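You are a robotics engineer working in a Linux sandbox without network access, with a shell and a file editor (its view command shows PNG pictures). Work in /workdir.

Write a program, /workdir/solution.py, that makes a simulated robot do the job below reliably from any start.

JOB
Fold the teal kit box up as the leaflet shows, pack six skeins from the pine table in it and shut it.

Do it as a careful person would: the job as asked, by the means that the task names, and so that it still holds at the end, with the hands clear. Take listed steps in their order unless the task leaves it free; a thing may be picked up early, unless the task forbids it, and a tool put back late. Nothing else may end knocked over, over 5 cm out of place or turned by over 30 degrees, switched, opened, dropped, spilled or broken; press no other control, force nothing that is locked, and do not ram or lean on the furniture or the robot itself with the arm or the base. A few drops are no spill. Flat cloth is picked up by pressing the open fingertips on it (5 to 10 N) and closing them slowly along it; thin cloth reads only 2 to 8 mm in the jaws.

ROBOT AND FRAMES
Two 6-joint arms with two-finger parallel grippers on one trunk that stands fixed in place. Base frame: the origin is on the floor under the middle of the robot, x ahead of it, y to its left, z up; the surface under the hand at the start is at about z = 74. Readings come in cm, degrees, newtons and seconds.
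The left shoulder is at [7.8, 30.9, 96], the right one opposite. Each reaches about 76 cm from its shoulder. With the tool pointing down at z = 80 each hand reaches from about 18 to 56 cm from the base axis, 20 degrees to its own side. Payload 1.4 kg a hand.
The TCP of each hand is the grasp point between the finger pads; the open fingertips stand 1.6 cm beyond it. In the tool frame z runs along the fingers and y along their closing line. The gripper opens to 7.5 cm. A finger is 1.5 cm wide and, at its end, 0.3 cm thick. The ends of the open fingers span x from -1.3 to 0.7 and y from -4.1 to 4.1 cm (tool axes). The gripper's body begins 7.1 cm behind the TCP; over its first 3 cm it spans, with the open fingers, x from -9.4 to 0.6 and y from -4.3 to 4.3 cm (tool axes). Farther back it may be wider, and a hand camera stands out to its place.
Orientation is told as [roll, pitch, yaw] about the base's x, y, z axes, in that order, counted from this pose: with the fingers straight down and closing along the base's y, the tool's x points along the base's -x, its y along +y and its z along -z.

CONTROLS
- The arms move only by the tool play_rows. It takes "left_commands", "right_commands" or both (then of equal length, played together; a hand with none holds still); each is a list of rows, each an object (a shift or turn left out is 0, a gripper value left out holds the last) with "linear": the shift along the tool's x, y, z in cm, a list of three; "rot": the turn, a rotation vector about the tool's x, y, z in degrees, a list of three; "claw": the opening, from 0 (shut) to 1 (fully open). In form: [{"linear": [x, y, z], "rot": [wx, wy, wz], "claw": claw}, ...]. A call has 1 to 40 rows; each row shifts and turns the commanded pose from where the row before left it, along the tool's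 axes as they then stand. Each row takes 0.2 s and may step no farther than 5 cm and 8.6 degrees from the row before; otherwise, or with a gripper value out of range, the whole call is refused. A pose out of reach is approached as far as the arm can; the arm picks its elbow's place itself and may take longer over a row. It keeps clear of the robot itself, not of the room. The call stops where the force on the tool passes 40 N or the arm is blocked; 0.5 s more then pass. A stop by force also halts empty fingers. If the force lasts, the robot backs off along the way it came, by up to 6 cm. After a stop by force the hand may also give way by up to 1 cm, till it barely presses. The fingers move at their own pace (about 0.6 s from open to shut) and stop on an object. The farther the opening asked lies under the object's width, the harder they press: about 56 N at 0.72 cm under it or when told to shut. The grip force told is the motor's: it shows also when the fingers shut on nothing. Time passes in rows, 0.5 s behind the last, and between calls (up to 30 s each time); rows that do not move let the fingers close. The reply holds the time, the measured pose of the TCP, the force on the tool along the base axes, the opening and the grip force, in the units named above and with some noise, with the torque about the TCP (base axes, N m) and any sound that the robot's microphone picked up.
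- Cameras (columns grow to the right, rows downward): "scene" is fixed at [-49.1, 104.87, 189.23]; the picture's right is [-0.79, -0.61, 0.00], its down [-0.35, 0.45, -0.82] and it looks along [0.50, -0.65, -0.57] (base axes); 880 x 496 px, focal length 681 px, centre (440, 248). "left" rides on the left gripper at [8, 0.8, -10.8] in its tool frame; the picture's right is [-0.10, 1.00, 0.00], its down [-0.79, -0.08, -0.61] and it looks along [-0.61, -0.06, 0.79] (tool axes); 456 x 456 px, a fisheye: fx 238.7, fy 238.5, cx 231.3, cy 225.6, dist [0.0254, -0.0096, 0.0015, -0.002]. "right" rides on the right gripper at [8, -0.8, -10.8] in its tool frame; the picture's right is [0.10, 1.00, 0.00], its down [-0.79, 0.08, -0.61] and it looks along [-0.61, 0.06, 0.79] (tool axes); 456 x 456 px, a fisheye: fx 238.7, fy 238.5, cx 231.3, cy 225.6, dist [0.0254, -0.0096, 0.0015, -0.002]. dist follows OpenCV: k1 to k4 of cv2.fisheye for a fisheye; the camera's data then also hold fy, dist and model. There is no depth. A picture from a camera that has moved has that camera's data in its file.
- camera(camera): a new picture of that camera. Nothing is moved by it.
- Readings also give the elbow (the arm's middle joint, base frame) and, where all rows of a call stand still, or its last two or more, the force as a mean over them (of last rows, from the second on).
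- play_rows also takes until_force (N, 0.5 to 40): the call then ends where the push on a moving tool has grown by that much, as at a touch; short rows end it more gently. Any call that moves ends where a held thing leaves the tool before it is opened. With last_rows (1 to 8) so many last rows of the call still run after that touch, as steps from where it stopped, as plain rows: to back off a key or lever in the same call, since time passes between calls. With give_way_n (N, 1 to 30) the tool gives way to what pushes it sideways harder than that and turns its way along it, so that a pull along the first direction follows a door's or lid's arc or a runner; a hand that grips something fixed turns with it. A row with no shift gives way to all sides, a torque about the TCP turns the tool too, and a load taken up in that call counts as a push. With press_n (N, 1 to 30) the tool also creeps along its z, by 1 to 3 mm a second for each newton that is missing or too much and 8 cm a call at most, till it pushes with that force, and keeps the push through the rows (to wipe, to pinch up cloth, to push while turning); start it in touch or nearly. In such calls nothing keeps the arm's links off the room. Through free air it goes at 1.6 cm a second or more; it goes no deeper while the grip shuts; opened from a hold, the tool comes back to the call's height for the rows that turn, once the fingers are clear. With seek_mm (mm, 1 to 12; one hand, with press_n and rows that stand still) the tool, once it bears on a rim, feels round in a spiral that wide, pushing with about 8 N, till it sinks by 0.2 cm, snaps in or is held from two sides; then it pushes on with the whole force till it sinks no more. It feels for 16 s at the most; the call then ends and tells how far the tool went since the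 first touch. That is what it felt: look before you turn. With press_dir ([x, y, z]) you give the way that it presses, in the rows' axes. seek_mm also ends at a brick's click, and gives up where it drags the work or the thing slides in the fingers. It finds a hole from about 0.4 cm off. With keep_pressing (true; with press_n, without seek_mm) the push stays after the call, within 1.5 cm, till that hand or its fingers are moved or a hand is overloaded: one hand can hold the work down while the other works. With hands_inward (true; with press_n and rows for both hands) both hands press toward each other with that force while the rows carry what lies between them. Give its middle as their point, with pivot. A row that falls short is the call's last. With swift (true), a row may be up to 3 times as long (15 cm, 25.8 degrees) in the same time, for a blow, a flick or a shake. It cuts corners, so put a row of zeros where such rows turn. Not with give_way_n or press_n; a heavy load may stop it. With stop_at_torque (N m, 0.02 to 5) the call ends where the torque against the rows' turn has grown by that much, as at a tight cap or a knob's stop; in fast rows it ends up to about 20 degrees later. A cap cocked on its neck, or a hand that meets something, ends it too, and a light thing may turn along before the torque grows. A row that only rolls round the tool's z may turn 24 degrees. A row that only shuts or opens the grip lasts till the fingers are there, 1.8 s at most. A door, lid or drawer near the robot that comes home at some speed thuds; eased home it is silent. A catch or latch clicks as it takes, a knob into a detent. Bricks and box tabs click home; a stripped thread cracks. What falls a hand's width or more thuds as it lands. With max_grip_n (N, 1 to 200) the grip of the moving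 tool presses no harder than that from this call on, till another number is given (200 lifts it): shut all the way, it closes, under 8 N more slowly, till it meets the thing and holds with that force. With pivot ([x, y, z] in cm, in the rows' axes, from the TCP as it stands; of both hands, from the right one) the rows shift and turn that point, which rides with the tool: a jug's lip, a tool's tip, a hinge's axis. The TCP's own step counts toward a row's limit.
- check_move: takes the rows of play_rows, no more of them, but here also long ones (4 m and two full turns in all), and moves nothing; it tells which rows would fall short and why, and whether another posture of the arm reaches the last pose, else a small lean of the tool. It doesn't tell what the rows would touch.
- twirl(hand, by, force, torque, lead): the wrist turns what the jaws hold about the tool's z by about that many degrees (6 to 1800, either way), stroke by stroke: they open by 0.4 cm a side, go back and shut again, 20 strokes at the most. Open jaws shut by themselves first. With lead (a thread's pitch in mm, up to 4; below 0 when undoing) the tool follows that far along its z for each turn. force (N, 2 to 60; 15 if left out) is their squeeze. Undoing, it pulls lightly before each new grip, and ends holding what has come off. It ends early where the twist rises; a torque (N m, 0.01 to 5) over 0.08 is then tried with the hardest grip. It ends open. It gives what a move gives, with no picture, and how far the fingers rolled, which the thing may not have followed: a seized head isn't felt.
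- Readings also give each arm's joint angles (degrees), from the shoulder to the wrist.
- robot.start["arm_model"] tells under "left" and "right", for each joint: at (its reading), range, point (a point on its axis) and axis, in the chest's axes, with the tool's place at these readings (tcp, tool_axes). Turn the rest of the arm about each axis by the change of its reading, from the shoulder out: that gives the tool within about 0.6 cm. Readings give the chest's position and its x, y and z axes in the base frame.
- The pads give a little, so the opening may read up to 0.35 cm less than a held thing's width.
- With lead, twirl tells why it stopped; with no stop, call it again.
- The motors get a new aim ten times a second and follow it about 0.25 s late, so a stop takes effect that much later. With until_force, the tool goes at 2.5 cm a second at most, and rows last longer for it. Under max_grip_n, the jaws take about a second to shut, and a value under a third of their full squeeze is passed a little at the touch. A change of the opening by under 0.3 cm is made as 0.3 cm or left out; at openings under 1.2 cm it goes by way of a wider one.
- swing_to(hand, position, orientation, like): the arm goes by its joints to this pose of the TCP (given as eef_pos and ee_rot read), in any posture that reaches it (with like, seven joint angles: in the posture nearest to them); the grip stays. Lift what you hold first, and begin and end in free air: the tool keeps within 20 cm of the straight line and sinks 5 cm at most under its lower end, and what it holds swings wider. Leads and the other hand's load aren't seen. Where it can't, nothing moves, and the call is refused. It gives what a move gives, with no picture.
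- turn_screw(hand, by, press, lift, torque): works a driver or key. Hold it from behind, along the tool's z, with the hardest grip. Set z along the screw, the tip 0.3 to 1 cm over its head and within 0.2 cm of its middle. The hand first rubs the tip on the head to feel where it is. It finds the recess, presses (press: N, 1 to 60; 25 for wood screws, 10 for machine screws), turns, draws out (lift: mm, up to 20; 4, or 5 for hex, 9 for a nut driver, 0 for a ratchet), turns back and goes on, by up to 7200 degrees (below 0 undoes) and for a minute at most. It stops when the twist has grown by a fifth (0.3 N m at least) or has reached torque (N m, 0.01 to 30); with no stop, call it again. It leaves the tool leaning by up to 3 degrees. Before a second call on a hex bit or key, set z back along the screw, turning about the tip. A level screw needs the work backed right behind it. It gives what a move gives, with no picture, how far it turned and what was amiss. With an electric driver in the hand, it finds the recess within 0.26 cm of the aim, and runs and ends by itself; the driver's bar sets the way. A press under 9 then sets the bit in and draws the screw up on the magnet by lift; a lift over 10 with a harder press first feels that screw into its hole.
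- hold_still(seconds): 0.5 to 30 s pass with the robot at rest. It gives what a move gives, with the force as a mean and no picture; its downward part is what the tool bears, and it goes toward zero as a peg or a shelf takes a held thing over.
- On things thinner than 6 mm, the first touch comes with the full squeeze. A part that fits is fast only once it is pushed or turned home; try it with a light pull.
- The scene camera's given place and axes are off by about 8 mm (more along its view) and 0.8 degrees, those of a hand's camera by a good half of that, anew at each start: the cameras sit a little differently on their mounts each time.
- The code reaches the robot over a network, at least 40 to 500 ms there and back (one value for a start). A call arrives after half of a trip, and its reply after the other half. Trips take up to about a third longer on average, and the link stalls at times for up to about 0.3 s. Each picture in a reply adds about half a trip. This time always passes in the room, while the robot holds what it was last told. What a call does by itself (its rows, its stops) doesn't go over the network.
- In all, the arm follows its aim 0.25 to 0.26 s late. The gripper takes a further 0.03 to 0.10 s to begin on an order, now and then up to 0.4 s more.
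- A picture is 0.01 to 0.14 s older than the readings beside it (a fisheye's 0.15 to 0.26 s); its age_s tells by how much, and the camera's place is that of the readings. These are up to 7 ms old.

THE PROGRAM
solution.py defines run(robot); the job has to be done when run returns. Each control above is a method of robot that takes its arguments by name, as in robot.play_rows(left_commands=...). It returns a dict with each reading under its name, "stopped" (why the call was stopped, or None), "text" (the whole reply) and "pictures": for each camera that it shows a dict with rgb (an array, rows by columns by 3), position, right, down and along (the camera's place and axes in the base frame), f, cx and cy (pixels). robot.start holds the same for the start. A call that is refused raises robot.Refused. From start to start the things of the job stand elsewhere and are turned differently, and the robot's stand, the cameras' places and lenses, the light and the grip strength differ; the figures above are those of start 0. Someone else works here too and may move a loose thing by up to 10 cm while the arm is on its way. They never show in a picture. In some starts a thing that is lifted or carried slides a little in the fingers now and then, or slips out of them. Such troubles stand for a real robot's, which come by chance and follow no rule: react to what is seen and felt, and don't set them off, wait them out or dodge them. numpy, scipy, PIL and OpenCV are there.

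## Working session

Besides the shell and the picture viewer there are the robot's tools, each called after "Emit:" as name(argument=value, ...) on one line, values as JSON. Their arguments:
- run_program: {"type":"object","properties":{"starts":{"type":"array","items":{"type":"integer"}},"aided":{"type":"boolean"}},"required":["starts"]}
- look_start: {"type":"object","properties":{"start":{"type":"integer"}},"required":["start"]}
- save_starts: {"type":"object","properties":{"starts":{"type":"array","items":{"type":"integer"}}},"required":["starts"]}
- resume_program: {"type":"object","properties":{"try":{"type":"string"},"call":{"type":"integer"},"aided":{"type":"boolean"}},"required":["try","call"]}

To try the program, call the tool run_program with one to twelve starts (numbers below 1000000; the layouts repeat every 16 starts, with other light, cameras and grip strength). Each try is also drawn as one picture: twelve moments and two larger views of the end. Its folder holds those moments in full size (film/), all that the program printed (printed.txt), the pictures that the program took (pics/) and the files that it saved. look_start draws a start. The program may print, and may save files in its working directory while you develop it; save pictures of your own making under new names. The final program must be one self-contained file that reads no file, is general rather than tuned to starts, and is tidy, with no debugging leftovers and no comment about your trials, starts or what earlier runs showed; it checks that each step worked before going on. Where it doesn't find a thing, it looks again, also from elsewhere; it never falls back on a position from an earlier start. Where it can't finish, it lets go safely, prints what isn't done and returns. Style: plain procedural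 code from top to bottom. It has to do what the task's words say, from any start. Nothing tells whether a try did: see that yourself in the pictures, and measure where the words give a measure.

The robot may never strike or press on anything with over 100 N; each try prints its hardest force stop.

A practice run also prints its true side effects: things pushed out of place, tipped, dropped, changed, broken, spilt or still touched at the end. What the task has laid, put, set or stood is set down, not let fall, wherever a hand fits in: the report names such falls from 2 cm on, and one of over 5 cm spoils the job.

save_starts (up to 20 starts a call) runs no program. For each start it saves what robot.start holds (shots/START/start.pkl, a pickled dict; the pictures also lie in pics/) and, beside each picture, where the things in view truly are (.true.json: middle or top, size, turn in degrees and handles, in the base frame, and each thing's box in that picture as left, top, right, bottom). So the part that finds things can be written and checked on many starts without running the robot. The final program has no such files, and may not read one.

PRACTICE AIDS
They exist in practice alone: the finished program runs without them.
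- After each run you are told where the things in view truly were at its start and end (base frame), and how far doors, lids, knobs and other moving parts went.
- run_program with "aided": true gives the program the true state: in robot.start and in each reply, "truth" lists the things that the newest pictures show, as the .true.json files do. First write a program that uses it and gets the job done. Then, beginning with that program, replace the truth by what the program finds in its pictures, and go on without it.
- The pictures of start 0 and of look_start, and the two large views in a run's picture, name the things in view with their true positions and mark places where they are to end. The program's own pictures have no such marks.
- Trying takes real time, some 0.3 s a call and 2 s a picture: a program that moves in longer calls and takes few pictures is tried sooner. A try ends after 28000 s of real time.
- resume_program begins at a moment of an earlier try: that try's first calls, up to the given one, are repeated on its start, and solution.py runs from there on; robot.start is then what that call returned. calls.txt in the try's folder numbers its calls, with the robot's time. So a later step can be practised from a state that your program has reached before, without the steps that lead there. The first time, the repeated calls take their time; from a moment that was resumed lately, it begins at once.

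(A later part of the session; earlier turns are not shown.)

```bash
cd /workdir/dev; cat f6.py; echo ------; cat e7.py; echo -----; cat e8.py; echo ------; cat e9.py; echo -----; cat mk.sh last.sh v.sh; cat dry.py plan.py coll.py
```

```text
def grab_front(s, y=7, lean=30, to=None):
    w = lambda z, gap, f=0: mat(s, [-6.5, y, z], -90, lean, 0, gap, 0, (0, 0, -f))
    go(s, [w(10, 4), w(2.7, 4)]); go(s, w(2.7, 1.2), speed=5); grip(s, 0, 25)
    if to: S['box'] = frame(Rz(to[2]), [to[0], to[1], 74]); go(s, w(2.7, 0, 0), speed=5)
    go(s, w(2.7, 0, 4)); say('grab', [HAND[s]])
    S['hold' + HAND[s]] = [w(2.7, 0), w(2.7, 4), w(2.7, 4), w(11, 4)]

def back_ear(s, top=150):
    H = [HAND[s]]; n = 'bear' + 'RL'[s > 0]
    def w(a, gap=0., z=2.5):
        d = np.array([cosd(a), -sind(a), 0])
        return mat(s, np.array([6.55, 9.75, z]) + 3.2 * d, 0, 0, -a, gap)
    a0 = -21
    go(s, [w(a0, 5, 9), w(a0, 5)]); say('down', H)
    go(s, w(a0, .6), speed=5); grip(s, 0); say('pinch', H)
    go(s, [w(a) for a in np.linspace(a0, top, 12)], speed=8); wait(6); say('top', H)
    go(s, [w(a) for a in np.linspace(top, top * .58, 5)], speed=8)
    go(s, [w(top * .58, 3), w(top * .58, 3, 9)], speed=10); say('free', H)

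def tip_back(s, to, top=62, t0=-38):
    H = [HAND[s]]
    w = lambda z, gap: mat(s, [2.5 - (z - 2.2) * sind(-t0), 9.75, 2.2 + (z - 2.2) * cosd(t0)], 0, 0, 0, gap, tilt=t0)
    go(s, [w(9, 4), w(2.2, 4)]); go(s, w(2.2, .6), speed=5); grip(s, 0); say('pinch', H)
    B0 = S['box']; B1 = frame(Rz(to[2]), [to[0], to[1], 74]); ws = []
    for b in np.linspace(0, top, 9):
        S['box'] = blend(B0, B1, min(1, b / 40))
        ws.append(turned(w(2.2, 0), [0, 1, 0], b, [6.9, 0, 0], [0, 0, -min(b / 3, 5)]))
    go(s, ws, speed=8); say('top', H); wait(5); say('top', H); shot(HAND[-s]); shot('scene')
    go(s, [turned(w(2.2, 0), [0, 1, 0], b, [6.9, 0, 0]) for b in np.linspace(top, 33, 4)], speed=8); say('33', H)
    return w

def tip_back(s, to, top=62, t0=-38):
    H = [HAND[s]]
    w = lambda z, gap: mat(s, [2.5 - (z - 2.2) * sind(-t0), 9.75, 2.2 + (z - 2.2) * cosd(t0)], 0, 0, 0, gap, tilt=t0)
    go(s, [mat(s, [2, 9.75, 10], gap=4, tilt=t0), w(5.5, 4), w(2.2, 4)]); go(s, w(2.2, .6), speed=5); grip(s, 0); say('pinch', H)
    B0 = S['box']; B1 = frame(Rz(to[2]), [to[0], to[1], 74]); ws = []
    for b in np.linspace(0, top, 9):
        S['box'] = blend(B0, B1, min(1, b / 40))
        ws.append(turned(w(2.2, 0), [0, 1, 0], b, [6.9, 0, 0], [0, 0, -min(b / 3, 5)]))
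    go(s, ws, speed=8); say('top', H); wait(5); say('top', H); shot(HAND[-s]); shot('scene')
    ws = []
    for b in np.linspace(top, 0, 9):
        S['box'] = blend(B0, B1, min(1, b / 40))
        ws.append(turned(w(2.2, 0), [0, 1, 0], b, [6.9, 0, 0]))
    go(s, ws, speed=8); say('down', H)
    grip(s, 4); go(s, [w(5.5, 4), mat(s, [2, 9.75, 10], gap=4, tilt=t0)]); say('free', H); shot(HAND[-s])

def raise_lid(s, a0=34):
    H = [HAND[s]]
    t = lambda x, z, f=(0, 0), gap=7.5: mat(s, [x, 11.8, z], -90, 45, 0, gap, 1, [f[0], 0, f[1]])
    e = lambda a, n, u, gap=7.5: t(6.9 + 16.2 * cosd(a), 16.2 * sind(a) - 2.2, (-n, u), gap)
    x = 6.9 + 16.4 * cosd(a0) + 1.3
    go(s, [t(x, 16), t(x, 16.2 * sind(a0) - 2.2)]); shot(H[0], 'behind')
    go(s, [e(a0, 0, 0), e(a0 + 2, 2, 1.5)], speed=5); say('edge', H)
    for a, n, u in [v for v in ((35, 2, 2), (45, 2, 1.5), (60, 2, 1), (75, 2, 0), (92, 2, 0)) if v[0] > a0 + 8]:
        go(s, [e(a - 7, n, u), e(a, n, u)], speed=8); say(a, H)
    wait(5); say('up', H); shot(H[0], 'up')

def twist_wing(s, top=115):
    H = [HAND[s]]
    w = lambda b, a, gap=0.: on(s, 'wingL', dict(back=b, wingL=a), (20.7, 12.2), -130, -1, gap)
    go(s, w(90, 0, .8), speed=5); grip(s, 0); say('pinch', H)
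    go(s, [w(np.interp(a, [0, 50, 90, 120], [90, 75, 75, 85]), a) for a in np.linspace(0, top, 9)], speed=8); wait(5); say('top', H); shot('scene')
    go(s, [w(np.interp(a, [0, 50, 90, 120], [65, 65, 75, 85]), a) for a in np.linspace(top, top * .58, 4)], speed=8); say('rest', H)

def let_wing(s, top=105, b=55):
    H = [HAND[s]]; a = top * .58
    w = lambda b, gap=0., p=(20.7, 12.2): on(s, 'wingL', dict(back=b, wingL=a), p, -130, -1, gap)
    go(s, w(b), speed=8); go(s, [w(b, 2.5), w(b, 2.5, (23.5, 16))], speed=8); say('free', H)

def nip_wing(s, b0, gap=1.5):
    H = [HAND[s]]
    def w(b, y, d, g):
        q = on(s, 'lid', dict(back=b), (20.3, y), -130, -1, g, d, -1)
        if b < 72:
            R = on(s, 'lid', dict(back=72), (20.3, y), -130, -1)['T'][:3, :3]
            p = apply(q['T'], [0, q['y'], 0]); q['T'] = frame(R, p) @ frame(p=[0, -q['y'], 0])
        return q
    go(s, [w(b0, 17, 4, 5), w(b0, 13.5, 2.2, 5)]); shot(H[0], 'before')
    go(s, w(b0, 9.3, 2.2, 5), speed=5); say('90', H)
    go(s, w(b0 + 5, 8.3, 2.2, 3.2), speed=5); say('', H)
    go(s, w(70, 7.5, 2.2, 2.6), speed=5); say('', H)
    go(s, w(70, 5.2, 2.2, 2.4), speed=5); say('', H)
    go(s, w(70, 5.2, gap - .13, gap), speed=3); wait(5); say('nip', H); shot(H[0], 'nip')
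    go(s, w(60, 5.2, 4.6, 6), speed=5); say('open', H)
    go(s, w(55, 14, 4.6, 7), speed=8); say('free', H); shot(H[0], 'after')

def nip_wing(s, b0=44, last=1.5):
    H = [HAND[s]]
    def w(edge, z, dl, gap, lean=0):
        """edge: (x, y) of the far finger's straight edge."""
        c = np.array(edge) + .7 * np.array([sind(dl), cosd(dl)])
        return mat(s, [c[0], c[1], z], 0, lean, 90 - dl, gap, -1)
    def k(th, dl, a=1.1, X=7.0):
        L = np.array([-3.8 * cosd(th), 3.8 * sind(th)]) + a * np.array([cosd(dl), sind(dl)])
        gap = (L[1] + .25) / cosd(dl)
        return w([X, 9.3 - L[0] - gap * sind(dl)], 13.8, dl, gap)
    x, z = 6.9 + 21.3 * cosd(b0) + 1.5, 21.3 * sind(b0)
    go(s, [w([x - 8, 8], z + 6, 50, 7.5, 15), w([x, 7], z + 2, 50, 7.5, 15), w([x + .7, 7], z - 2.2, 50, 7.5, 15)]); shot(H[0], 'behind')
    go(s, [w([17, 7], 14.5, 50, 7.5, 8), w([12, 7], 14.5, 50, 7.5), w([7, 7], 13.8, 50, 7.5)], speed=10); say('up', H); shot(H[0], 'up')
    for th, dl in ((62, 50), (80, 48), (100, 42), (120, 32), (140, 22), (152, 14)):
        go(s, k(th, dl), speed=5); say(th, H)
    go(s, w([7, 4.7], 13.8, 10, last), speed=3); wait(5); say('nip', H); shot(H[0], 'nip')
    go(s, [k(140, 22), k(120, 32), k(100, 42), w([7, 7], 13.8, 50, 7.5)], speed=8); say('open', H)
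    go(s, [w([12, 7], 14.5, 50, 7.5), w([17, 7], 15.5, 50, 7.5, 8), w([x - 2, 7], z + 3, 50, 7.5, 15), w([x - 8, 8], z + 7, 50, 7.5, 15)], speed=10); say('free', H); shot(H[0], 'after')

def twist_flap(s, top=130, b0=44, way=-165, y=5.5):
    H = [HAND[s]]
    w = lambda b, a, gap=0., x=26., off=0., finger=0: on(s, 'flap', dict(back=b, flap=a), (x, y), way, -1, gap, off, finger)
    t = lambda x, z, lean: turned(mat(s, [x, y, z], -90, 180 + way, 0, 5, 1), [0, 1, 0], -lean, [x, 0, z])
    x, z = 6.9 + 21.3 * cosd(b0) + 1.5, 21.3 * sind(b0)
    go(s, [t(x - 6, z + 6, 10), t(x, z + 2, 10), t(x + .5, z - 2.2, 10)]); shot(H[0], 'behind')
    go(s, [t(17, 16, 5), t(12, 18, 0), t(7.2, 19.1, 0)], speed=10); say('up', H)
    go(s, w(90, 0, .8), speed=5); grip(s, 0); say('pinch', H)
    b = lambda a: np.interp(a, [0, 40, top], [90, 65, 38])
    go(s, [w(b(a), a) for a in np.linspace(0, top, 10)], speed=8); wait(5); say('top', H); shot('scene')
    go(s, [w(44, a) for a in np.linspace(top, top * .58, 5)], speed=8); say('rest', H)
    go(s, [w(44, top * .58, 3), w(44, top * .58, 3, 32)], speed=8); say('free', H); shot(H[0])

def near(angles, tag=''):
    if not S.get('dry'): return
    from scipy.spatial import cKDTree
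    tree = cKDTree(apply(S['box'], panel_points(dict(dict(sideL=90, sideR=90, front=90, rim=90, inner=90, fearL=90, fearR=90, bearL=90, bearR=90), **angles))))
    for h in HANDS:
        X = spheres(h, S['q'][h], S['aim'][h]['gap']); X = X[X[:, 4] > 0]
        d = tree.query(X[:, :3])[0] - X[:, 3]
        print('near', tag, h, round(d.min(), 1), PART[int(X[d.argmin(), 4])])

def nip_wing(s, b0=44, last=1.6):
    H = [HAND[s]]
    def w(edge, z, dl, gap, lean=0, f=0):
        c = np.array(edge) + .7 * np.array([sind(dl), cosd(dl)])
        return mat(s, [c[0], c[1], z], 0, lean, 90 - dl, gap, -1, [0, -f, 0])
    def k(u, d, dl, f=0):
        gap = (d + .25) / cosd(dl)
        return w([7, 9.3 - u - gap * sind(dl)], 13.8, dl, gap, 0, f)
    x, z = 6.9 + 21.3 * cosd(b0) + 1.5, 21.3 * sind(b0)
    go(s, [w([x - 8, 8], z + 6, 55, 7.5, 15), w([x, 7], z + 2, 55, 7.5, 15), w([x + .7, 7], z - 2.2, 55, 7.5, 15)])
    go(s, [w([17, 7], 14.5, 55, 7.5, 8), w([12, 7], 14.5, 55, 7.5), w([7, 7.4], 13.8, 58, 7.5)], speed=10); say('up', H)
    go(s, k(-2.6, 2.4, 58), speed=5); say('beside', H); shot(H[0], 'beside')
    for u, d, dl, f in ((0, 2.4, 50, 1), (2, 2.4, 40, 2), (4, 2.4, 28, 2), (4.8, 2.3, 18, 2)):
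        go(s, k(u, d, dl, f), speed=5); say(u, H)
    go(s, k(4.8, last - .25, 8, 1), speed=3); wait(5); say('nip', H); shot(H[0], 'nip')
    go(s, k(4, 4.5, 12), speed=8); say('open', H)
    go(s, [k(1.5, 5.5, 35), w([7, 7], 13.8, 50, 7.5)], speed=8); say('open', H)
    go(s, [w([12, 7], 14.5, 50, 7.5), w([17, 7], 15.5, 50, 7.5, 8), w([x - 2, 7], z + 3, 50, 7.5, 15), w([x - 8, 8], z + 7, 50, 7.5, 15)], speed=10); say('free', H)

def nip_flap(s, b0=44, y=4.5, last=.6):
    H = [HAND[s]]
    def k(D, lean, u, gap, f=0):
        """Far fingertip on the lid's back, u below the flap's crease; fingers leaning back by lean."""
        b = min(D - 5, 88); F = panel_frames(dict(back=b, lid=D - b))['lid']
        p = apply(F, [24.4 - u, y, 0])
        return turned(mat(s, p, -90, 25, 0, gap, 1), [0, 1, 0], lean, p, f * np.array([-cosd(D), 0, -sind(D)]))
    t = lambda x, z, lean: turned(mat(s, [x, y, z], -90, 25, 0, 7.5, 1), [0, 1, 0], -lean, [x, 0, z])
    x, z = 6.9 + 17.5 * cosd(b0) + 1.5, 17.5 * sind(b0)
    go(s, [t(x - 4, z + 9, 5), t(x, z + 5, 5), t(x + .3, z - 1.8, 5)]); shot(H[0], 'behind')
    go(s, [k(b0 + 6, -5, 2.2, 7.5), k(70, 0, 1.8, 7.5), k(90, 10, 1.4, 7.5), k(104, 24, 1.1, 7.5)], speed=10); say('up', H); near(dict(back=88, lid=20, flap=80, wingL=93, wingR=93)); shot(H[0], 'up')
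    go(s, k(104, 24, 1.1, 3.5), speed=5); say('over', H); shot(H[0], 'over')
    for a in ((102, 17, 2, 3.1, 1), (97, 8, 3, 2.8, 2), (92, 4, 4, 2.7, 2), (90, 3, 5, 2.6, 2)):
        go(s, k(*a), speed=5); say(a, H)
    go(s, k(90, 0, 5, last, 1), speed=3); wait(5); say('nip', H); shot(H[0], 'nip')
    go(s, k(90, 0, 4, 7.5), speed=8); say('open', H)
    go(s, [k(70, 0, 2.5, 7.5), k(b0 + 6, -5, 2.2, 7.5), t(x + 1, z, 5), t(x, z + 9, 5)], speed=10); say('free', H); shot(H[0], 'after')
------

def run(robot):
    begin(robot)
    hold(1, 0, 4); fold_side(-1); unhold(1); park(1)
    hold(-1, 0, 3); fold_side(1); shot('left'); unhold(-1); rebox(); mark('sides')
    hold(-1, 4.5, 4, 15); fold_ear(1, -1, 149); unhold(-1); park(-1)
    hold(1, 4.5, 4, 15); fold_ear(-1, -1, 152); shot('right'); unhold(1); park(-1); rebox(); mark('ears')
    tip_forward(1); rebox(); mark('tipped')
    hold(1, 4, 4.4, 30, -130, 28, 98)
    lift_front(-1, 4); mark('front')
    roll_virgin(-1, 4); mark('rolled')
-----

def run(robot):
    begin(robot)
    s = -1; H = ['right']; y = 5.5
    t = lambda x, z, f=(0, 0), gap=0., lean=0, finger=0: mat(s, [x, y, z], 0, lean, -90, gap, finger, [f[0], 0, f[1]], -10)
    go(s, t(-6.55, 2.2, (0, 4)), speed=3); wait(1); say('lift', H); mark('lifted')
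    for f in (5, 12, 20):
        go(s, t(-6.55, 2.0, (0, -f)), speed=3); say(f, H)
    grip(s, 0, 15); say('light', H)
    go(s, t(-6.55, 1.8, (0, -20)), speed=3); wait(1); say('push', H)
    go(s, t(-6.55, 1.8), speed=3)
    go(s, t(-6.55, 1.8, gap=3), speed=3); wait(1); say('open', H)
    go(s, t(-6.55, 10, gap=3)); say('free', H); shot('right'); shot('left'); mark('locked')
------

def run(robot):
    begin(robot); rebox()
    unhold(-1); park(-1); go(1, mat(1, [-4, 14, 20], -90, 20, 0, 4)); rebox(); grab_front(1, 7.8, 36, (32, 0, 0))
    go(-1, mat(-1, [4, 20, 18], -90, 30, 30, 7.5))
    raise_lid(-1, 44); twist_wing(-1, 110); let_wing(-1, 110); go(-1, mat(-1, [8, 16, 22], -90, 20, 60, 4)); rebox(); mark('wing60')
    nip_wing(-1, 44, 1.7); rebox(); mark('wingR')
    twist_flap(-1, 138, way=-160); rebox(); mark('flap')
    nip_flap(-1); mark('nipped')
-----
#!/bin/bash
cd /workdir/dev; cat base.py model.py motion2.py "$@" > ../solution.py; python3 -m py_compile ../solution.py
#!/bin/bash
d=$(ls -d /workdir/runs/* | sort -V | tail -1); echo $d; cat $d/log.txt | cut -c1-${1:-230}
#!/bin/bash
# latest run's shots: v.sh "[idx]" cols scale
n=$(ls -d /workdir/runs/* | sort -V | tail -1 | xargs basename | cut -d_ -f1); python3 /workdir/dev/view.py $((10#$n)) "${1:-range(8)}" ${2:-4} ${3:-.9}
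import sys
exec(open('/workdir/solution.py').read()+open('/workdir/dev/coll.py').read())
st=pickle.load(open('/workdir/shots/7/start.pkl','rb'))
S['dry']=True
if len(sys.argv)>1:
    d=pickle.load(open(sys.argv[1],'rb')); rb=Dry(st); st2=dict(d['r']); st2.pop('arm_model',None)
    rb.start=st2; rb.r=dict(st2,text='',stopped=None); rb.T=dict(d['cmd'])
    run(rb)
else: run(Dry(st))
import sys
exec(open('/workdir/solution.py').read()+open('/workdir/dev/coll.py').read())
S['dry']=True
begin(Dry(pickle.load(open('/workdir/shots/7/start.pkl','rb'))))
def setbox(x,y=0,a=0): S['box']=frame(Rz(a),[x,y,74])
exec(sys.argv[1])
# dev only: sphere model of the arms, clearance logging and a dry robot
def hand_spheres(gap):
    out = []
    for d in (0.15, 1, 2, 3, 4, 5.2, 6.5, 7.5):
        t = np.interp(d, [0, 2, 4, 5.5, 8], [.3, .7, 1.4, 2.6, 2.7]); w = np.interp(d, [0, 2, 4, 6, 7, 8], [1.4, 3, 5, 8.5, 10, 10])
        for x in np.linspace(.7 - t / 2, .7 - w + t / 2, 5):
            out += [(x, s * (gap / 2 + t / 2), 1.6 - d, t / 2, 0) for s in (1, -1)]
    out += [(x, y, -8.4, 1.3, 1) for x in np.linspace(-8.1, -.7, 5) for y in (-3, -1, 1, 3)]
    out += [(-4.4, 0, z, 3., 1) for z in (-11, -13, -15, -17, -19)]
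    out += [(x, 0, -11.5, 1.2, 2) for x in (0, 2, 4, 6)] + [(9, 0, -12.2, 2.9, 2)]
    return np.array(out)
def spheres(h, q, gap):
    T, p, a = fk(S['arm'][h], q, True)
    H = hand_spheres(gap); H[:, :3] = apply(T, H[:, :3])
    w = apply(T, [-4.4, 0, 0]); w = w + T[:3, 2] * ((p[4] - w) @ T[:3, 2])
    c = lambda i: p[i] + a[i] * ((w - p[i]) @ a[i])
    out5 = a[4] * np.sign(a[4] @ (p[4] - w))
    more = [np.r_[w + out5 * d, 3.3, 3] for d in (0, 4, 6.5)] + [np.r_[c(3) + (c(2) - c(3)) * s, 3.8, 4] for s in np.linspace(0, 1, 8)]
    return np.r_[H, more]
PART = ['finger', 'body', 'cam', 'j5', 'forearm']
def clearance(qs, gaps):
    A, B = [spheres(h, qs[h], gaps[h]) for h in HANDS]
    D = np.linalg.norm(A[:, None, :3] - B[None, :, :3], axis=2) - A[:, None, 3] - B[None, :, 3]
    i, j = np.unravel_index(D.argmin(), D.shape)
    out = {'hands': (D.min(), PART[int(A[i, 4])] + '/' + PART[int(B[j, 4])])}
    for h, X in zip(HANDS, (A, B)):
        X = X[X[:, 4] > 0]; z = X[:, 2] - X[:, 3] - TABLE
        out['table' + h[0]] = (z.min(), PART[int(X[z.argmin(), 4])])
    for h, X in zip(HANDS, (A, B)):
        d = np.linalg.norm(np.maximum(np.abs(X[:, :3] - [PLAT[0] - 15, 0, PLAT[1] - 2.5]) - [15, 38, 2.5], 0), axis=1) - X[:, 3]
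        out['plat' + h[0]] = (d.min(), PART[int(X[d.argmin(), 4])])
    return out
PLAT = (15., 90.)
class Dry:
    def __init__(s, start):
        s.start = start; s.r = dict(start); s.arm = {h: arm_of(start, h) for h in HANDS}
        s.T = {h: read_pose(start, h) for h in HANDS}; s.q = {h: joints(start, h) for h in HANDS}
        s.r.update(text='', stopped=None)
    def play_rows(s, **k):
        s.r = dict(s.r)
        for h in HANDS:
            for row in k.get(h + '_commands', []):
                s.T[h] = s.T[h] @ frame(from_rotvec(row.get('rot', [0, 0, 0])), row.get('linear', [0, 0, 0])); s.r[h + '_opening'] = row['claw'] * 7.5
            s.q[h] = ik(s.arm[h], s.T[h], S['q'][h])[0]
            s.r[h + '_eef_pos'] = s.T[h][:3, 3]; s.r[h + '_ee_rot'] = Rot.from_matrix(s.T[h][:3, :3] @ DOWN).as_euler('xyz', degrees=True)
            s.r[h + '_joint angles'] = np.insert(s.q[h], 2, 0)
        return s.r
    def hold_still(s, **k): return s.r
    def camera(s, camera): return dict(s.r, pictures={camera: None})
def panel_points(angles, skip=('floor',)):
    F = panel_frames(angles); out = []
    for n, (par, _, _, poly) in PANELS.items():
        if n in skip: continue
        poly = np.array(poly, np.float32); lo, hi = poly.min(0), poly.max(0)
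        g = np.array([(x, y) for x in np.linspace(lo[0], hi[0], int((hi[0] - lo[0]) / .7) + 2) for y in np.linspace(lo[1], hi[1], int((hi[1] - lo[1]) / .7) + 2)
                      if cv2.pointPolygonTest(poly, (float(x), float(y)), True) > -.05])
        p = apply(F[n], np.c_[g, np.full(len(g), .125)])
        out.append(p[p[:, 2] > .6])
    return np.concatenate(out)
def best_holder(s, track, angles, xr=(-2, 6), yr=(-4, 8), n=1500, seed=0, z=0.):
    """track: list of (q, gap) of the other hand."""
    from scipy.spatial import cKDTree
    h = HAND[s]; o = HAND[-s]; rng = np.random.default_rng(seed)
    O = np.concatenate([spheres(o, q, g) for q, g in track[::max(1, len(track) // 14)]])
    tree = cKDTree(np.concatenate([apply(S['box'], panel_points(a)) for a in angles]))
    arm = S['arm'][h]
    def score(v):
        w = mat(s, [v[0], v[1], z], v[2], v[3], v[4]); q, e = ik(arm, w['T'] @ frame(p=-TIP), None, 25)
        if e > .1: return -9 - e, None
        X = spheres(h, q, 0)
        hands = (np.linalg.norm(X[:, None, :3] - O[None, :, :3], axis=2) - X[:, None, 3] - O[None, :, 3]).min()
        box = (tree.query(X[:, :3])[0] - X[:, 3]).min()
        Y = X[X[:, 4] > 0]; tab = (Y[:, 2] - Y[:, 3] - TABLE).min()
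        lim = np.minimum(q - arm['range'][:, 0], arm['range'][:, 1] - q).min()
        plat = (np.linalg.norm(np.maximum(np.abs(X[:, :3] - [0, 0, 87.5]) - [15, 38, 2.5], 0), axis=1) - X[:, 3]).min()
        return min(hands - 3.5, (box - .5) * 2, tab - 3, (lim - 6) / 3, plat - 4.5) - v[3] * .01, (hands, box, tab, lim, plat)
    lo = np.array([xr[0], yr[0], -180, 0, -180]); hi = np.array([xr[1], yr[1], 180, 38, 180])
    best = (-99, None, None)
    for i in range(n):
        v = rng.uniform(lo, hi) if i < n // 3 else np.clip(best[1] + rng.normal(size=5) * [1, 1, 15, 4, 15] * rng.choice([.3, 1]), lo, hi)
        sc, info = score(v)
        if sc > best[0]: best = (sc, v, info)
    print('holder', s, np.round(best[1], 1), 'hands/box/table/lim/plat', np.round(best[2], 1))
def record(s, fn):
    track = []; old = globals()['command_for']
    def rec(h, w):
        G = old(h, w)
        if h == HAND[s]: track.append((S['q'][h].copy(), w['gap']))
        return G
    globals()['command_for'] = rec
    fn(); globals()['command_for'] = old
    return track
```

View /workdir/tmp/leaf.png

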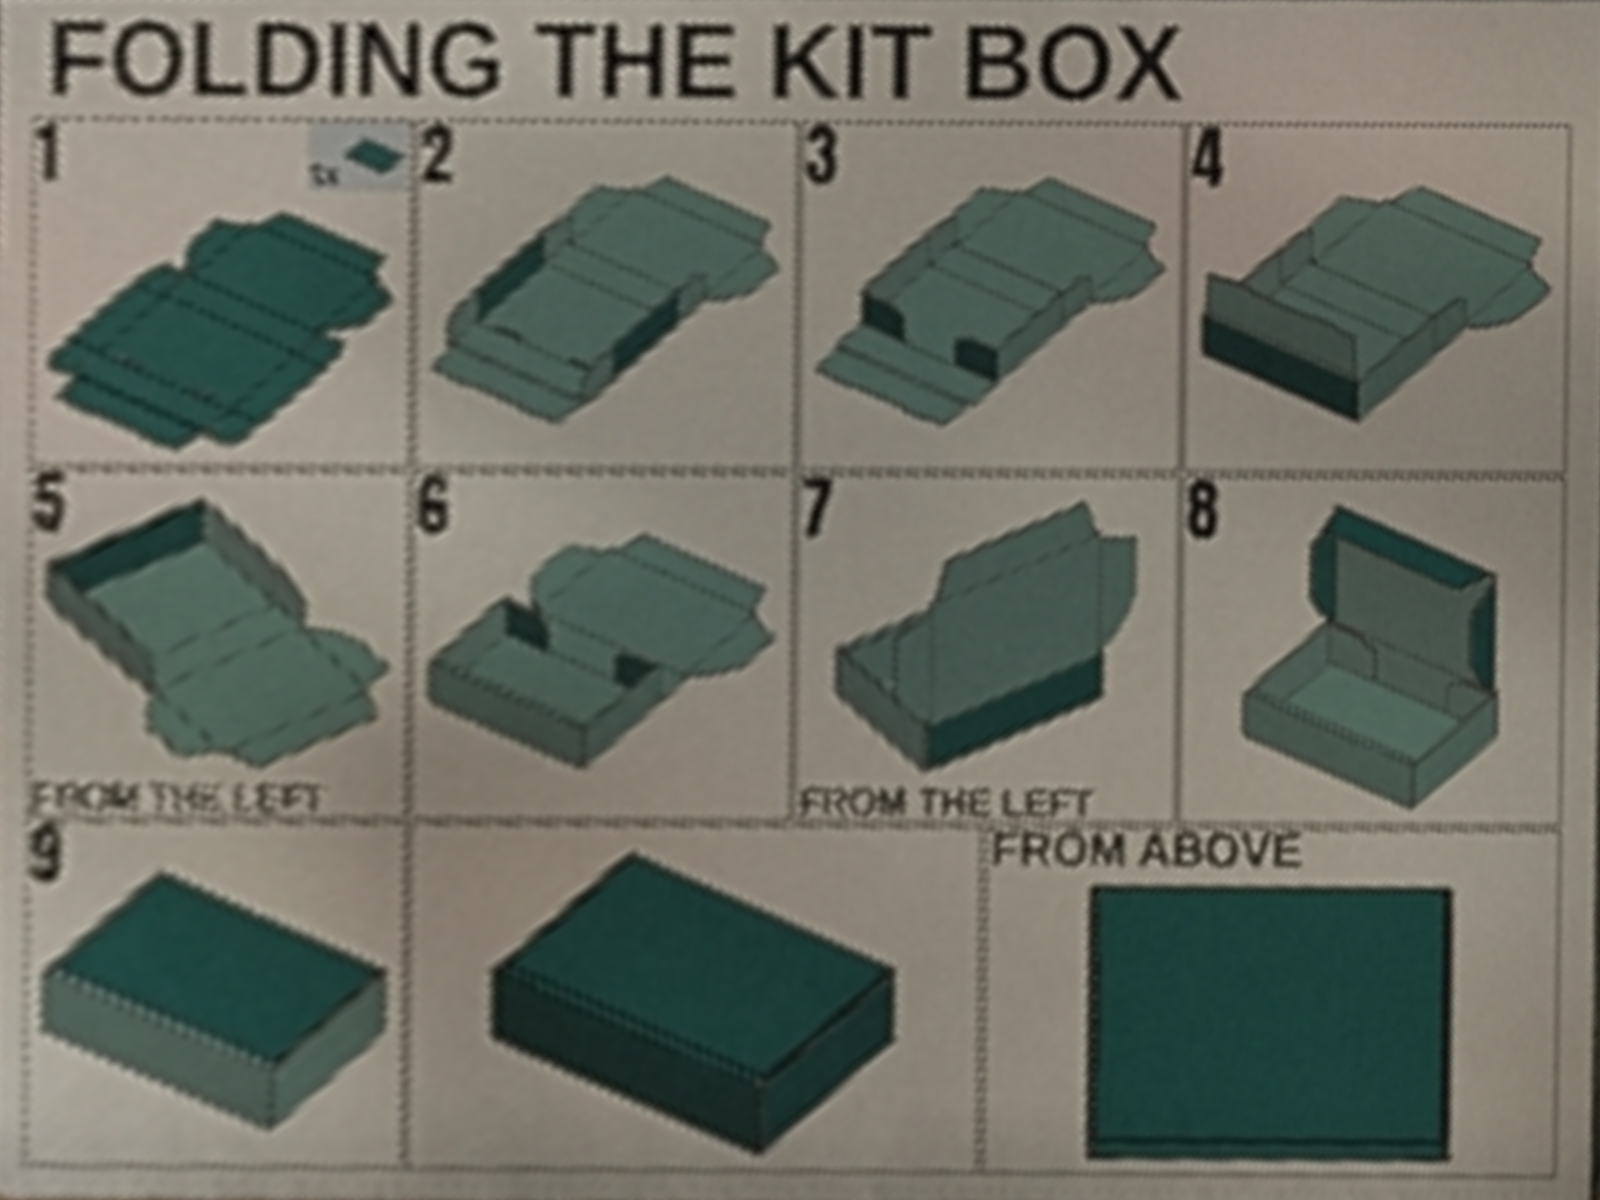

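```bash
cd /workdir; ls runs/045_start7 runs/046_start7; cat runs/046_start7/log.txt | cut -c1-220 | tail -40; cat shots/7/pics/*scene*.true.json | head -c 5000
```

```text
runs/045_start7:
calls.txt
film
film.png
log.txt
pics
printed.txt
shots.pkl
solution.py
state_wing60.pkl
state_wingL.pkl

runs/046_start7:
calls.txt
film
film.png
log.txt
pics
printed.txt
shots.pkl
solution.py
state_flap.pkl
state_wingR.pkl
resumed /workdir/runs/045_start7/state_wingL.pkl
197 grab l -6.97 7.86 3.01 F0.7 -0.8 -5.4 o0.9 box 31.6 0.5 74.2 -1.0 0 | back=42 bearL=88 fearL=90 front=90 inner=100 rim=80 sideL=90 sideR=89
201 edge r 17.38 -11.75 9.52 F-0.7 0.5 -0.2 o7.5 box 31.6 0.5 74.2 -1.0 0 | back=46 bearL=88 bearR=88 fearL=90 front=90 inner=100 rim=80 sideL=90
202 60 r 14.17 -11.64 11.66 F-0.7 0.0 -0.1 o7.5 box 31.6 0.5 74.2 -1.0 0 | back=60 bearL=88 bearR=88 fearL=90 front=90 inner=100 lid=1 rim=80 sideL=90
203 75 r 9.90 -11.77 12.95 F-0.3 0.2 -1.1 o7.5 box 31.5 0.5 74.2 -1.0 0 | back=74 bearL=89 bearR=88 fearL=90 front=90 inner=100 lid=3 rim=80 sideL=90
204 92 r 5.40 -11.85 13.58 F-0.4 0.3 -0.4 o7.5 box 31.4 0.4 74.2 -1.0 0 | bearL=90 fearL=90 front=90 inner=100 rim=80 sideL=90 sideR=89 wingL=95 wingR=1
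205 up r 5.38 -11.86 13.56 F-0.5 0.3 -0.3 o7.5 box 31.4 0.4 74.2 -1.0 0 | bearL=90 fearL=90 front=90 inner=100 rim=80 sideL=90 sideR=89 wingL=95 wingR=1
208 pinch r 6.98 -12.30 13.81 F-0.2 -0.1 0.6 o0.2 box 31.4 0.4 74.2 -2.0 0 | back=81 bearL=89 fearL=90 front=90 inner=100 lid=8 rim=80 sideL=90 wingR=-2
210 top r 6.18 -8.10 14.29 F0.3 -0.3 0.1 o0.2 box 31.4 0.5 74.1 -1.0 0 | back=71 fearL=90 front=90 inner=100 lid=10 rim=80 sideL=90 wingR=107
212 rest r 9.36 -10.69 13.83 F-0.3 -0.4 0.4 o0.2 box 31.4 0.5 74.2 -1.0 0 | back=64 fearL=90 front=90 inner=100 lid=4 rim=80 sideL=90 wingR=62
214 free r 11.49 -12.32 17.17 F-0.3 -0.3 1.0 o2.5 box 31.5 0.6 74.2 -1.0 0 | back=44 bearL=89 fearL=90 front=90 inner=100 rim=80 sideL=90 wingR=62
218 up r 7.96 -7.47 13.82 F-0.3 0.4 -1.2 o7.5 box 31.4 0.6 74.2 -1.0 0 | back=82 bearL=89 fearL=90 front=90 inner=100 lid=5 rim=80 sideL=90 wingR=62
220 62 r 7.86 -5.60 13.85 F-0.2 0.7 -1.9 o7.1 box 31.4 0.6 74.2 -1.0 0 | back=82 fearL=90 front=90 inner=100 lid=5 rim=80 sideL=90 wingR=62
221 80 r 7.87 -4.82 13.80 F-0.3 1.2 -2.4 o7.1 box 31.4 0.6 74.2 -1.0 0 | back=82 fearL=90 front=90 inner=100 lid=5 rim=80 sideL=90 wingR=64
STOPPED stopped in row 2 (right hand): the held thing left the tool; the commanded pose is now the measured one
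223 100 r 8.19 -4.01 13.84 F-1.1 -0.1 -0.3 o6.4 box 32.1 0.8 74.2 3.0 0 | back=84 fearL=90 front=90 inner=100 lid=6 rim=80 sideL=90 wingR=75
224 120 r 8.36 -3.98 13.90 F-1.6 -0.6 0.0 o5.0 box 32.5 0.8 74.2 4.0 0 | back=84 fearL=90 front=90 inner=100 lid=6 rim=80 sideL=90 wingR=101
225 140 r 8.77 -3.77 14.01 F-2.5 -1.5 0.5 o3.6 box 33.4 0.8 74.3 7.0 1 | back=86 fearL=90 front=90 inner=100 lid=6 rim=80 sideL=90 wingR=122
226 152 r 8.66 -3.83 14.16 F-2.1 -1.7 -0.2 o3.1 box 33.7 0.7 74.3 7.0 1 | back=87 fearL=90 front=90 inner=100 lid=6 rim=80 sideL=90 wingR=129
228 nip r 8.56 -4.10 14.15 F-1.6 -2.2 0.2 o3.0 box 33.7 0.7 74.3 7.0 2 | back=87 fearL=90 front=90 inner=100 lid=5 rim=80 sideL=90 wingR=131
230 open r 8.20 -7.11 13.72 F-0.9 -0.9 1.1 o7.5 box 32.6 -0.3 74.3 -1.0 1 | back=86 fearL=90 front=90 inner=100 lid=6 rim=80 sideL=89 wingR=62
231 free r 16.20 -8.43 21.51 F-0.4 -0.4 1.0 o7.5 box 32.6 -0.3 74.3 -1.0 1 | back=43 bearL=89 fearL=90 front=90 inner=100 rim=80 sideL=89 wingR=62
MARK wingR call 232 time 470.9
235 up r 7.18 -5.56 19.17 F-0.0 0.2 -0.2 o5.0 box 32.5 -0.3 74.3 -1.0 1 | back=87 bearL=89 fearL=90 front=90 inner=100 lid=6 rim=80 sideL=89 wingR=62
237 pinch r 7.10 -5.59 19.28 F-0.2 0.3 -0.7 o0.2 box 32.5 -0.3 74.3 -1.0 1 | back=87 bearL=89 fearL=90 flap=-2 front=90 inner=100 lid=6 rim=80 sideL=89 wingR=62
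239 top r 18.56 -5.82 11.77 F3.2 1.2 -0.6 o0.2 box 32.5 -0.2 74.2 0.0 0 | back=39 bearL=89 fearL=90 flap=128 front=90 inner=100 lid=2 rim=80 sideL=89 wingR=62
241 rest r 18.98 -5.53 13.95 F-0.4 -0.0 0.0 o0.2 box 32.6 -0.2 74.2 0.0 0 | back=45 bearL=89 fearL=90 fearR=90 flap=74 front=90 inner=100 lid=1 rim=80 sideL=89 wingR=62
242 free r 15.88 -5.60 18.93 F-1.6 -0.5 2.3 o3.0 box 32.6 -0.2 74.2 0.0 0 | back=45 bearL=89 fearL=90 fearR=90 flap=74 front=90 inner=100 lid=1 rim=80 sideL=89 wingR=62
MARK flap call 243 time 498.1
{"time_s": 0.0, "things": [{"name": "teal kit box", "centre": [38.8, 3.0, 74.1], "size": [19.3, 13.8, 0.3], "yaw": -88.0, "tilt": 0, "foot_top_z": [74.0, 74.3], "box": [341, 190, 436, 255]}, {"name": "skein", "centre": [23.3, -20.6, 75.3], "size": [4.8, 4.7, 2.7], "yaw": -82.0, "tilt": 0, "foot_top_z": [74.0, 76.7], "box": [491, 286, 515, 310]}, {"name": "teal kit box inside", "top": [39.0, 3.0, 74.3], "size": [16.6, 10.1], "yaw": -88.0}, {"name": "skein", "centre": [47.6, 26.2, 75.3], "size": [4.8, 4.7, 2.7], "yaw": -132.0, "tilt": 0, "foot_top_z": [74.0, 76.7], "box": [274, 178, 281, 190]}, {"name": "skein", "centre": [30.4, 23.2, 75.3], "size": [4.8, 4.7, 2.7], "yaw": -168.0, "tilt": 0, "foot_top_z": [74.0, 76.7], "box": [275, 247, 300, 271]}, {"name": "skein", "centre": [47.4, -24.0, 75.3], "size": [4.8, 4.7, 2.7], "yaw": 50.0, "tilt": 0, "foot_top_z": [74.0, 76.7], "box": [515, 172, 530, 190]}, {"name": "skein", "centre": [39.3, 24.1, 75.3], "size": [4.8, 4.7, 2.7], "yaw": -139.0, "tilt": 0, "foot_top_z": [74.0, 76.7], "box": [274, 207, 299, 229]}, {"name": "skein", "centre": [30.8, -19.7, 75.3], "size": [4.8, 4.7, 2.7], "yaw": -31.0, "tilt": 0, "foot_top_z": [74.0, 76.7], "box": [487, 249, 510, 273]}, {"name": "teal kit box right front ear", "centre":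 [29.7, -9.3, 74.1], "handles": [[27.4, -8.9, 74.1]], "moves": "turns", "axis": [-0.03, 1.0, 0.0], "pivot": [32.6, -9.3, 74.1], "now": -0.0, "shut_open": [90.0, 0.0], "box": [437, 252, 457, 282]}, {"name": "teal kit box right side", "centre": [39.2, -9.0, 74.1], "moves": "turns", "axis": [-1.0, -0.03, 0.0], "pivot": [39.1, -6.6, 74.1], "now": 0.0, "shut_open": [90.0, 0.0], "box": [435, 222, 458, 253]}, {"name": "teal kit box left side", "centre": [38.5, 15.0, 74.1], "moves": "turns", "axis": [1.0, 0.03, 0.0], "pivot": [38.5, 12.7, 74.1], "now": 0.0, "shut_open": [90.0, 0.0], "box": [319, 192, 343, 255]}, {"name": "teal kit box left front ear", "centre": [29.0, 14.7, 74.1], "handles": [[26.7, 13.7, 74.1]], "moves": "turns", "axis": [-0.03, 1.0, 0.0], "pivot": [31.9, 14.9, 74.1], "now": -0.0, "shut_open": [90.0, 0.0], "box": [319, 254, 340, 283]}, {"name": "teal kit box front wall", "centre": [29.5, 2.7, 74.1], "moves": "turns", "axis": [-0.03, 1.0, 0.0], "pivot": [31.9, 2.8, 74.1], "now": -0.0, "shut_open": [90.0, 0.0], "box": [340, 254, 436, 279]}, {"name": "teal kit box wall top", "centre": [26.8, 2.7, 74.1], "moves": "turns", "axis": [-0.03, 1.0, 0.0], "pivot": [27.2, 2.7, 74.1], "now": -0.0, "shut_open": [90.0, 0.0], "box": [342, 277, 434, 281]}, {"name": "teal kit box inner wall", "centre": [24.2, 2.6, 74.1], "handles": [[22.7, 2.5, 74.1]], "moves": "turns", "axis": [-0.03, 1.0, 0.0], "pivot": [26.5, 2.6, 74.1], "now": -0.0, "shut_open": [90.0, 0.0], "box": [342, 280, 434, 305]}, {"name": "teal kit box right back ear", "centre": [48.4, -8.7, 74.1], "handles": [[50.4, -8.2, 74.1]], "moves": "turns", "axis": [0.03, -1.0, 0.0], "pivot": [45.7, -8.9, 74.1], "now": 0.0, "shut_open": [90.0, 0.0]}]}
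```

```bash
cd /workdir/dev; sed -i 's/twist_flap(-1, 138, way=-160)/twist_flap(-1, 135, way=-180)/' e9.py; ./mk.sh f1.py f2.py f4.py f5.py f6.py e9.py; python3 dry.py /workdir/runs/045_start7/state_wingL.pkl | cut -c1-200 | tail -20; grep -n "MARK" /workdir/runs/045_start7/log.txt
```

```text
resumed /workdir/runs/045_start7/state_wingL.pkl
MARK wing60 215
MARK wingR 229
UNREACHABLE 230 right [17.26, -5.5, 19.03] [36.0, 60.0, 23.0, 88.0, 96.0, -55.0] 1.28
UNREACHABLE 232 right [20.31, -5.5, 12.89] [34.0, 72.0, 14.0, 87.0, 95.0, -57.0] 2.14
TIGHT 235 hands 4.5 finger/body
TIGHT 238 hands 3.8 finger/body
MARK flap 240
near  left 1.7 body
near  right 7.9 body
MARK nipped 256
4:MARK wing60 call 173 time 360.7
18:MARK wingL call 189 time 389.5
```

Emit:
resume_program(try="045_start7", call=189, aided=true)

```text
start 7: the program ran to its end; ended at 521 s after 67 calls; force stops 0; side effects: kit box front is still touched; kit box inner is still touched; picture: runs/047_start7/film.png
truly, at the start (base frame, cm): teal kit box middle [38.8, 3.0, 74.1], turned -88.0 degrees; skein middle [23.3, -20.6, 75.3], turned -82.0 degrees; teal kit box inside top [39.0, 3.0, 74.3], turned -88.0 degrees; skein middle [47.6, 26.2, 75.3], turned -132.0 degrees; skein middle [30.4, 23.2, 75.3], turned -168.0 degrees; skein middle [47.4, -24.0, 75.3], turned 50.0 degrees; skein middle [39.3, 24.1, 75.3], turned -139.0 degrees; skein middle [30.8, -19.7, 75.3], turned -31.0 degrees; teal kit box right front ear middle [29.7, -9.3, 74.1], turned to -0.0 degrees (shut 90.0, open 0.0); teal kit box right side middle [39.2, -9.0, 74.1], turned to 0.0 degrees (shut 90.0, open 0.0); teal kit box left side middle [38.5, 15.0, 74.1], turned to 0.0 degrees (shut 90.0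, open 0.0); teal kit box left front ear middle [29.0, 14.7, 74.1], turned to -0.0 degrees (shut 90.0, open 0.0); teal kit box front wall middle [29.5, 2.7, 74.1], turned to -0.0 degrees (shut 90.0, open 0.0); teal kit box wall top middle [26.8, 2.7, 74.1], turned to -0.0 degrees (shut 90.0, open 0.0); teal kit box inner wall middle [24.2, 2.6, 74.1], turned to -0.0 degrees (shut 90.0, open 0.0); teal kit box right back ear middle [48.4, -8.7, 74.1], turned to 0.0 degrees (shut 90.0, open 0.0)
truly, at the end (base frame, cm): teal kit box middle [31.5, 0.8, 74.1], turned -91.0 degrees; skein middle [23.3, -20.6, 75.3], turned -82.0 degrees; teal kit box inside top [31.7, 0.8, 74.3], turned -91.0 degrees; skein middle [47.6, 26.2, 75.3], turned -132.0 degrees; skein middle [30.4, 23.2, 75.3], turned -168.0 degrees; skein middle [47.4, -24.0, 75.3], turned 50.0 degrees; skein middle [39.2, 24.3, 75.3], turned -138.0 degrees; skein middle [30.8, -19.7, 75.3], turned -31.0 degrees; teal kit box left front ear middle [25.0, 7.6, 76.5], turned to 89.6 degrees (shut 90.0, open 0.0); teal kit box left side middle [31.6, 10.4, 76.5], turned to 90.1 degrees (shut 90.0, open 0.0); teal kit box wall top middle [24.9, 0.9, 78.9], turned to 80.3 degrees (shut 90.0, open 0.0); teal kit box inner wall middle [25.2, 0.9, 76.7], turned to 100.2 degrees (shut 90.0, open 0.0); teal kit box front wall middle [24.6, 0.9, 76.5], turned to 89.6 degrees (shut 90.0, open 0.0); teal kit box lid flap middle [48.9, 0.6, 87.8], turned to 102.3 degrees (shut 90.0, open 0.0); teal kit box left back ear middle [38.2, 7.7, 76.5], turned to 88.6 degrees (shut 90.0, open 0.0); teal kit box right lid wing middle [45.0, -8.5, 83.6], turned to 91.6 degrees (shut 90.0, open 0.0)
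truly, parts that move: teal kit box right front ear turns from 90 (shut) to 0 (open) degrees: -0 at the start, -0 to -0 on the way, -0 at the end; teal kit box right side turns from 90 (shut) to 0 (open) degrees: 0 at the start, 0 to 89.1 on the way, 89.1 at the end; teal kit box left side turns from 90 (shut) to 0 (open) degrees: 0 at the start, 0 to 90.7 on the way, 90.1 at the end; teal kit box left front ear turns from 90 (shut) to 0 (open) degrees: -0 at the start, -0 to 89.8 on the way, 89.6 at the end; teal kit box front wall turns from 90 (shut) to 0 (open) degrees: -0 at the start, -0 to 90.4 on the way, 89.6 at the end; teal kit box wall top turns from 90 (shut) to 0 (open) degrees: -0 at the start, -0 to 80.3 on the way, 80.3 at the end; teal kit box inner wall turns from 90 (shut) to 0 (open) degrees: -0 at the start, -0 to 100.3 on the way, 100.2 at the end; teal kit box right back ear turns from 90 (shut) to 0 (open) degrees: 0 at the start, 0 to 89.2 on the way, 89.1 at the end
```

```bash
cd /workdir/dev; ./last.sh 250 | sed -e 's/bearL=[0-9]* //; s/fearL=[0-9]* //; s/front=[0-9]* //; s/inner=[0-9]* //; s/rim=[0-9]* //' | tail -42
```

```text
/workdir/runs/047_start7
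resumed /workdir/runs/045_start7/state_wingL.pkl
197 grab l -6.97 7.78 3.07 F0.7 -0.5 -5.3 o0.9 box 31.6 0.3 74.2 -1.0 0 | back=42 sideL=90 sideR=89
201 edge r 17.34 -11.75 9.40 F-0.6 0.5 0.2 o7.5 box 31.5 0.3 74.1 -1.0 0 | back=46 bearR=88 sideL=90
202 60 r 14.17 -11.66 11.63 F-0.8 -0.0 0.4 o7.5 box 31.5 0.3 74.2 -1.0 0 | back=59 bearR=88 lid=1 sideL=90
203 75 r 9.94 -11.77 12.96 F0.1 0.6 -1.7 o7.5 box 31.5 0.3 74.2 -1.0 0 | back=74 bearR=88 lid=3 sideL=90
204 92 r 5.41 -11.82 13.59 F0.2 1.0 -1.9 o7.5 box 31.4 0.3 74.2 -2.0 0 | sideL=90 sideR=89 wingL=95 wingR=1
205 up r 5.39 -11.82 13.58 F-0.1 0.7 -1.2 o7.5 box 31.4 0.3 74.2 -2.0 0 | sideL=90 sideR=89 wingL=95 wingR=1
208 pinch r 7.07 -12.23 13.86 F-0.2 0.0 0.0 o0.2 box 31.3 0.3 74.2 -2.0 0 | back=79 lid=10 sideL=90 wingR=-2
210 top r 6.23 -8.27 14.35 F0.1 -0.1 -0.2 o0.2 box 31.3 0.3 74.1 -2.0 0 | back=72 lid=9 sideL=90 wingR=107
212 rest r 9.49 -10.68 13.83 F-0.8 -0.5 1.2 o0.2 box 31.4 0.4 74.2 -1.0 0 | back=64 lid=4 sideL=90 wingR=62
214 free r 11.45 -12.33 17.17 F-0.2 -0.2 0.9 o2.5 box 31.4 0.4 74.2 -1.0 0 | back=44 sideL=90 wingR=61
MARK wing60 call 215 time 442.7
217 up r 8.05 -7.61 13.89 F-0.3 0.3 -1.6 o7.5 box 31.4 0.5 74.2 -1.0 0 | back=84 lid=6 sideL=90 wingR=61
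218 beside r 7.98 -7.98 13.94 F-0.3 0.5 -2.4 o5.0 box 31.3 0.4 74.2 -1.0 0 | back=84 lid=6 sideL=90 wingR=61
220 0 r 7.93 -6.76 13.88 F-0.4 1.7 -2.4 o4.1 box 31.4 0.5 74.2 -1.0 0 | back=85 lid=6 sideL=90 wingR=86
221 2 r 7.57 -6.24 13.72 F-0.0 3.4 -2.8 o3.2 box 31.7 0.8 74.2 1.0 0 | back=87 lid=7 sideL=90 wingR=109
222 4 r 7.62 -5.51 13.69 F-0.4 3.8 -1.6 o2.8 box 31.9 0.9 74.3 2.0 1 | back=88 lid=6 sideL=90 wingR=132
223 4.8 r 7.67 -5.17 13.69 F-0.8 3.4 -0.3 o2.6 box 31.9 0.9 74.3 2.0 1 | back=87 lid=6 sideL=90 wingR=142
225 nip r 7.75 -5.14 13.74 F-0.8 1.4 -0.1 o1.8 box 31.7 0.9 74.3 1.0 1 | back=86 lid=5 sideL=90 wingR=158
227 open r 7.75 -5.06 13.71 F-0.9 -0.2 0.4 o4.9 box 31.6 0.8 74.3 0.0 1 | back=85 lid=5 sideL=90 wingR=92
228 open r 8.13 -7.16 13.59 F-0.5 -0.6 0.5 o7.4 box 31.4 0.6 74.2 -1.0 0 | back=85 lid=5 sideL=90 wingR=92
229 free r 16.44 -8.26 21.47 F0.2 -0.4 -0.3 o7.4 box 31.4 0.6 74.2 -1.0 0 | back=41 sideL=90 wingR=92
MARK wingR call 229 time 469.8
UNREACHABLE 230 right [19.26, -5.5, 17.7] [35.0, 66.0, 14.0, 88.0, 96.0, -54.0] 8.71
232 up r 7.29 -5.46 19.04 F-0.3 0.1 0.6 o5.0 box 31.3 0.7 74.2 -1.0 0 | back=85 lid=6 sideL=90 wingR=92
234 pinch r 7.09 -5.56 19.25 F-0.4 0.0 0.9 o0.2 box 31.4 0.7 74.2 -1.0 0 | back=85 flap=-1 lid=6 sideL=90 wingR=92
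236 top r 18.86 -5.40 10.88 F0.8 -0.4 0.7 o0.2 box 31.7 0.8 74.2 0.0 0 | back=36 flap=134 lid=2 sideL=90 wingR=92
238 rest r 19.04 -5.21 13.78 F-1.9 -0.7 1.3 o0.2 box 31.8 0.9 74.2 0.0 0 | back=44 flap=79 sideL=90 wingR=92
239 free r 15.66 -5.50 18.71 F-2.5 -0.3 3.2 o3.0 box 31.7 0.9 74.2 0.0 0 | back=43 flap=79 sideL=90 wingR=92
MARK flap call 240 time 496.1
243 up r 4.86 -4.49 16.39 F-0.5 0.6 -0.8 o7.5 box 31.7 0.8 74.3 0.0 1 | back=91 flap=79 lid=9 sideL=90 wingL=95 wingR=92
245 over r 4.88 -4.52 16.26 F-0.4 0.6 -0.4 o3.5 box 31.6 0.8 74.2 -1.0 0 | back=91 flap=79 lid=9 sideL=90 wingL=95 wingR=92
247 (102, 17, 2, 3.1, 1) r 5.08 -4.32 15.69 F0.4 0.6 -4.1 o3.2 box 31.6 0.8 74.1 -1.0 0 | back=90 flap=99 lid=10 sideL=90 wingL=95 wingR=92
248 (97, 8, 3, 2.8, 2) r 5.79 -4.35 15.02 F1.4 0.8 -5.7 o2.6 box 31.6 0.8 74.1 -1.0 0 | back=89 flap=128 lid=9 sideL=90 wingL=95 wingR=92
249 (92, 4, 4, 2.7, 2) r 7.11 -4.38 13.87 F0.5 0.2 -3.6 o2.7 box 31.6 0.8 74.1 -1.0 0 | back=85 bearR=89 flap=143 lid=7 sideL=90 wingR=92
250 (90, 3, 5, 2.6, 2) r 7.83 -4.50 12.62 F-0.4 -0.1 -2.4 o2.4 box 31.6 0.8 74.1 -1.0 0 | back=84 bearR=89 flap=148 lid=4 sideL=90 wingR=92
252 nip r 7.51 -4.58 12.43 F0.4 0.1 -2.0 o0.8 box 31.5 0.8 74.2 -1.0 0 | back=84 bearR=89 flap=172 lid=6 sideL=90 wingR=92
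254 open r 7.59 -4.65 13.61 F0.6 0.3 -1.0 o7.5 box 31.5 0.8 74.2 -1.0 0 | back=84 bearR=89 flap=102 lid=5 sideL=90 wingR=92
255 free r 21.09 -4.08 21.72 F2.0 0.6 -3.5 o7.5 box 31.5 0.8 74.1 -1.0 0 | back=46 flap=102 lid=1 sideL=90 wingR=92
MARK nipped call 256 time 520.4
```

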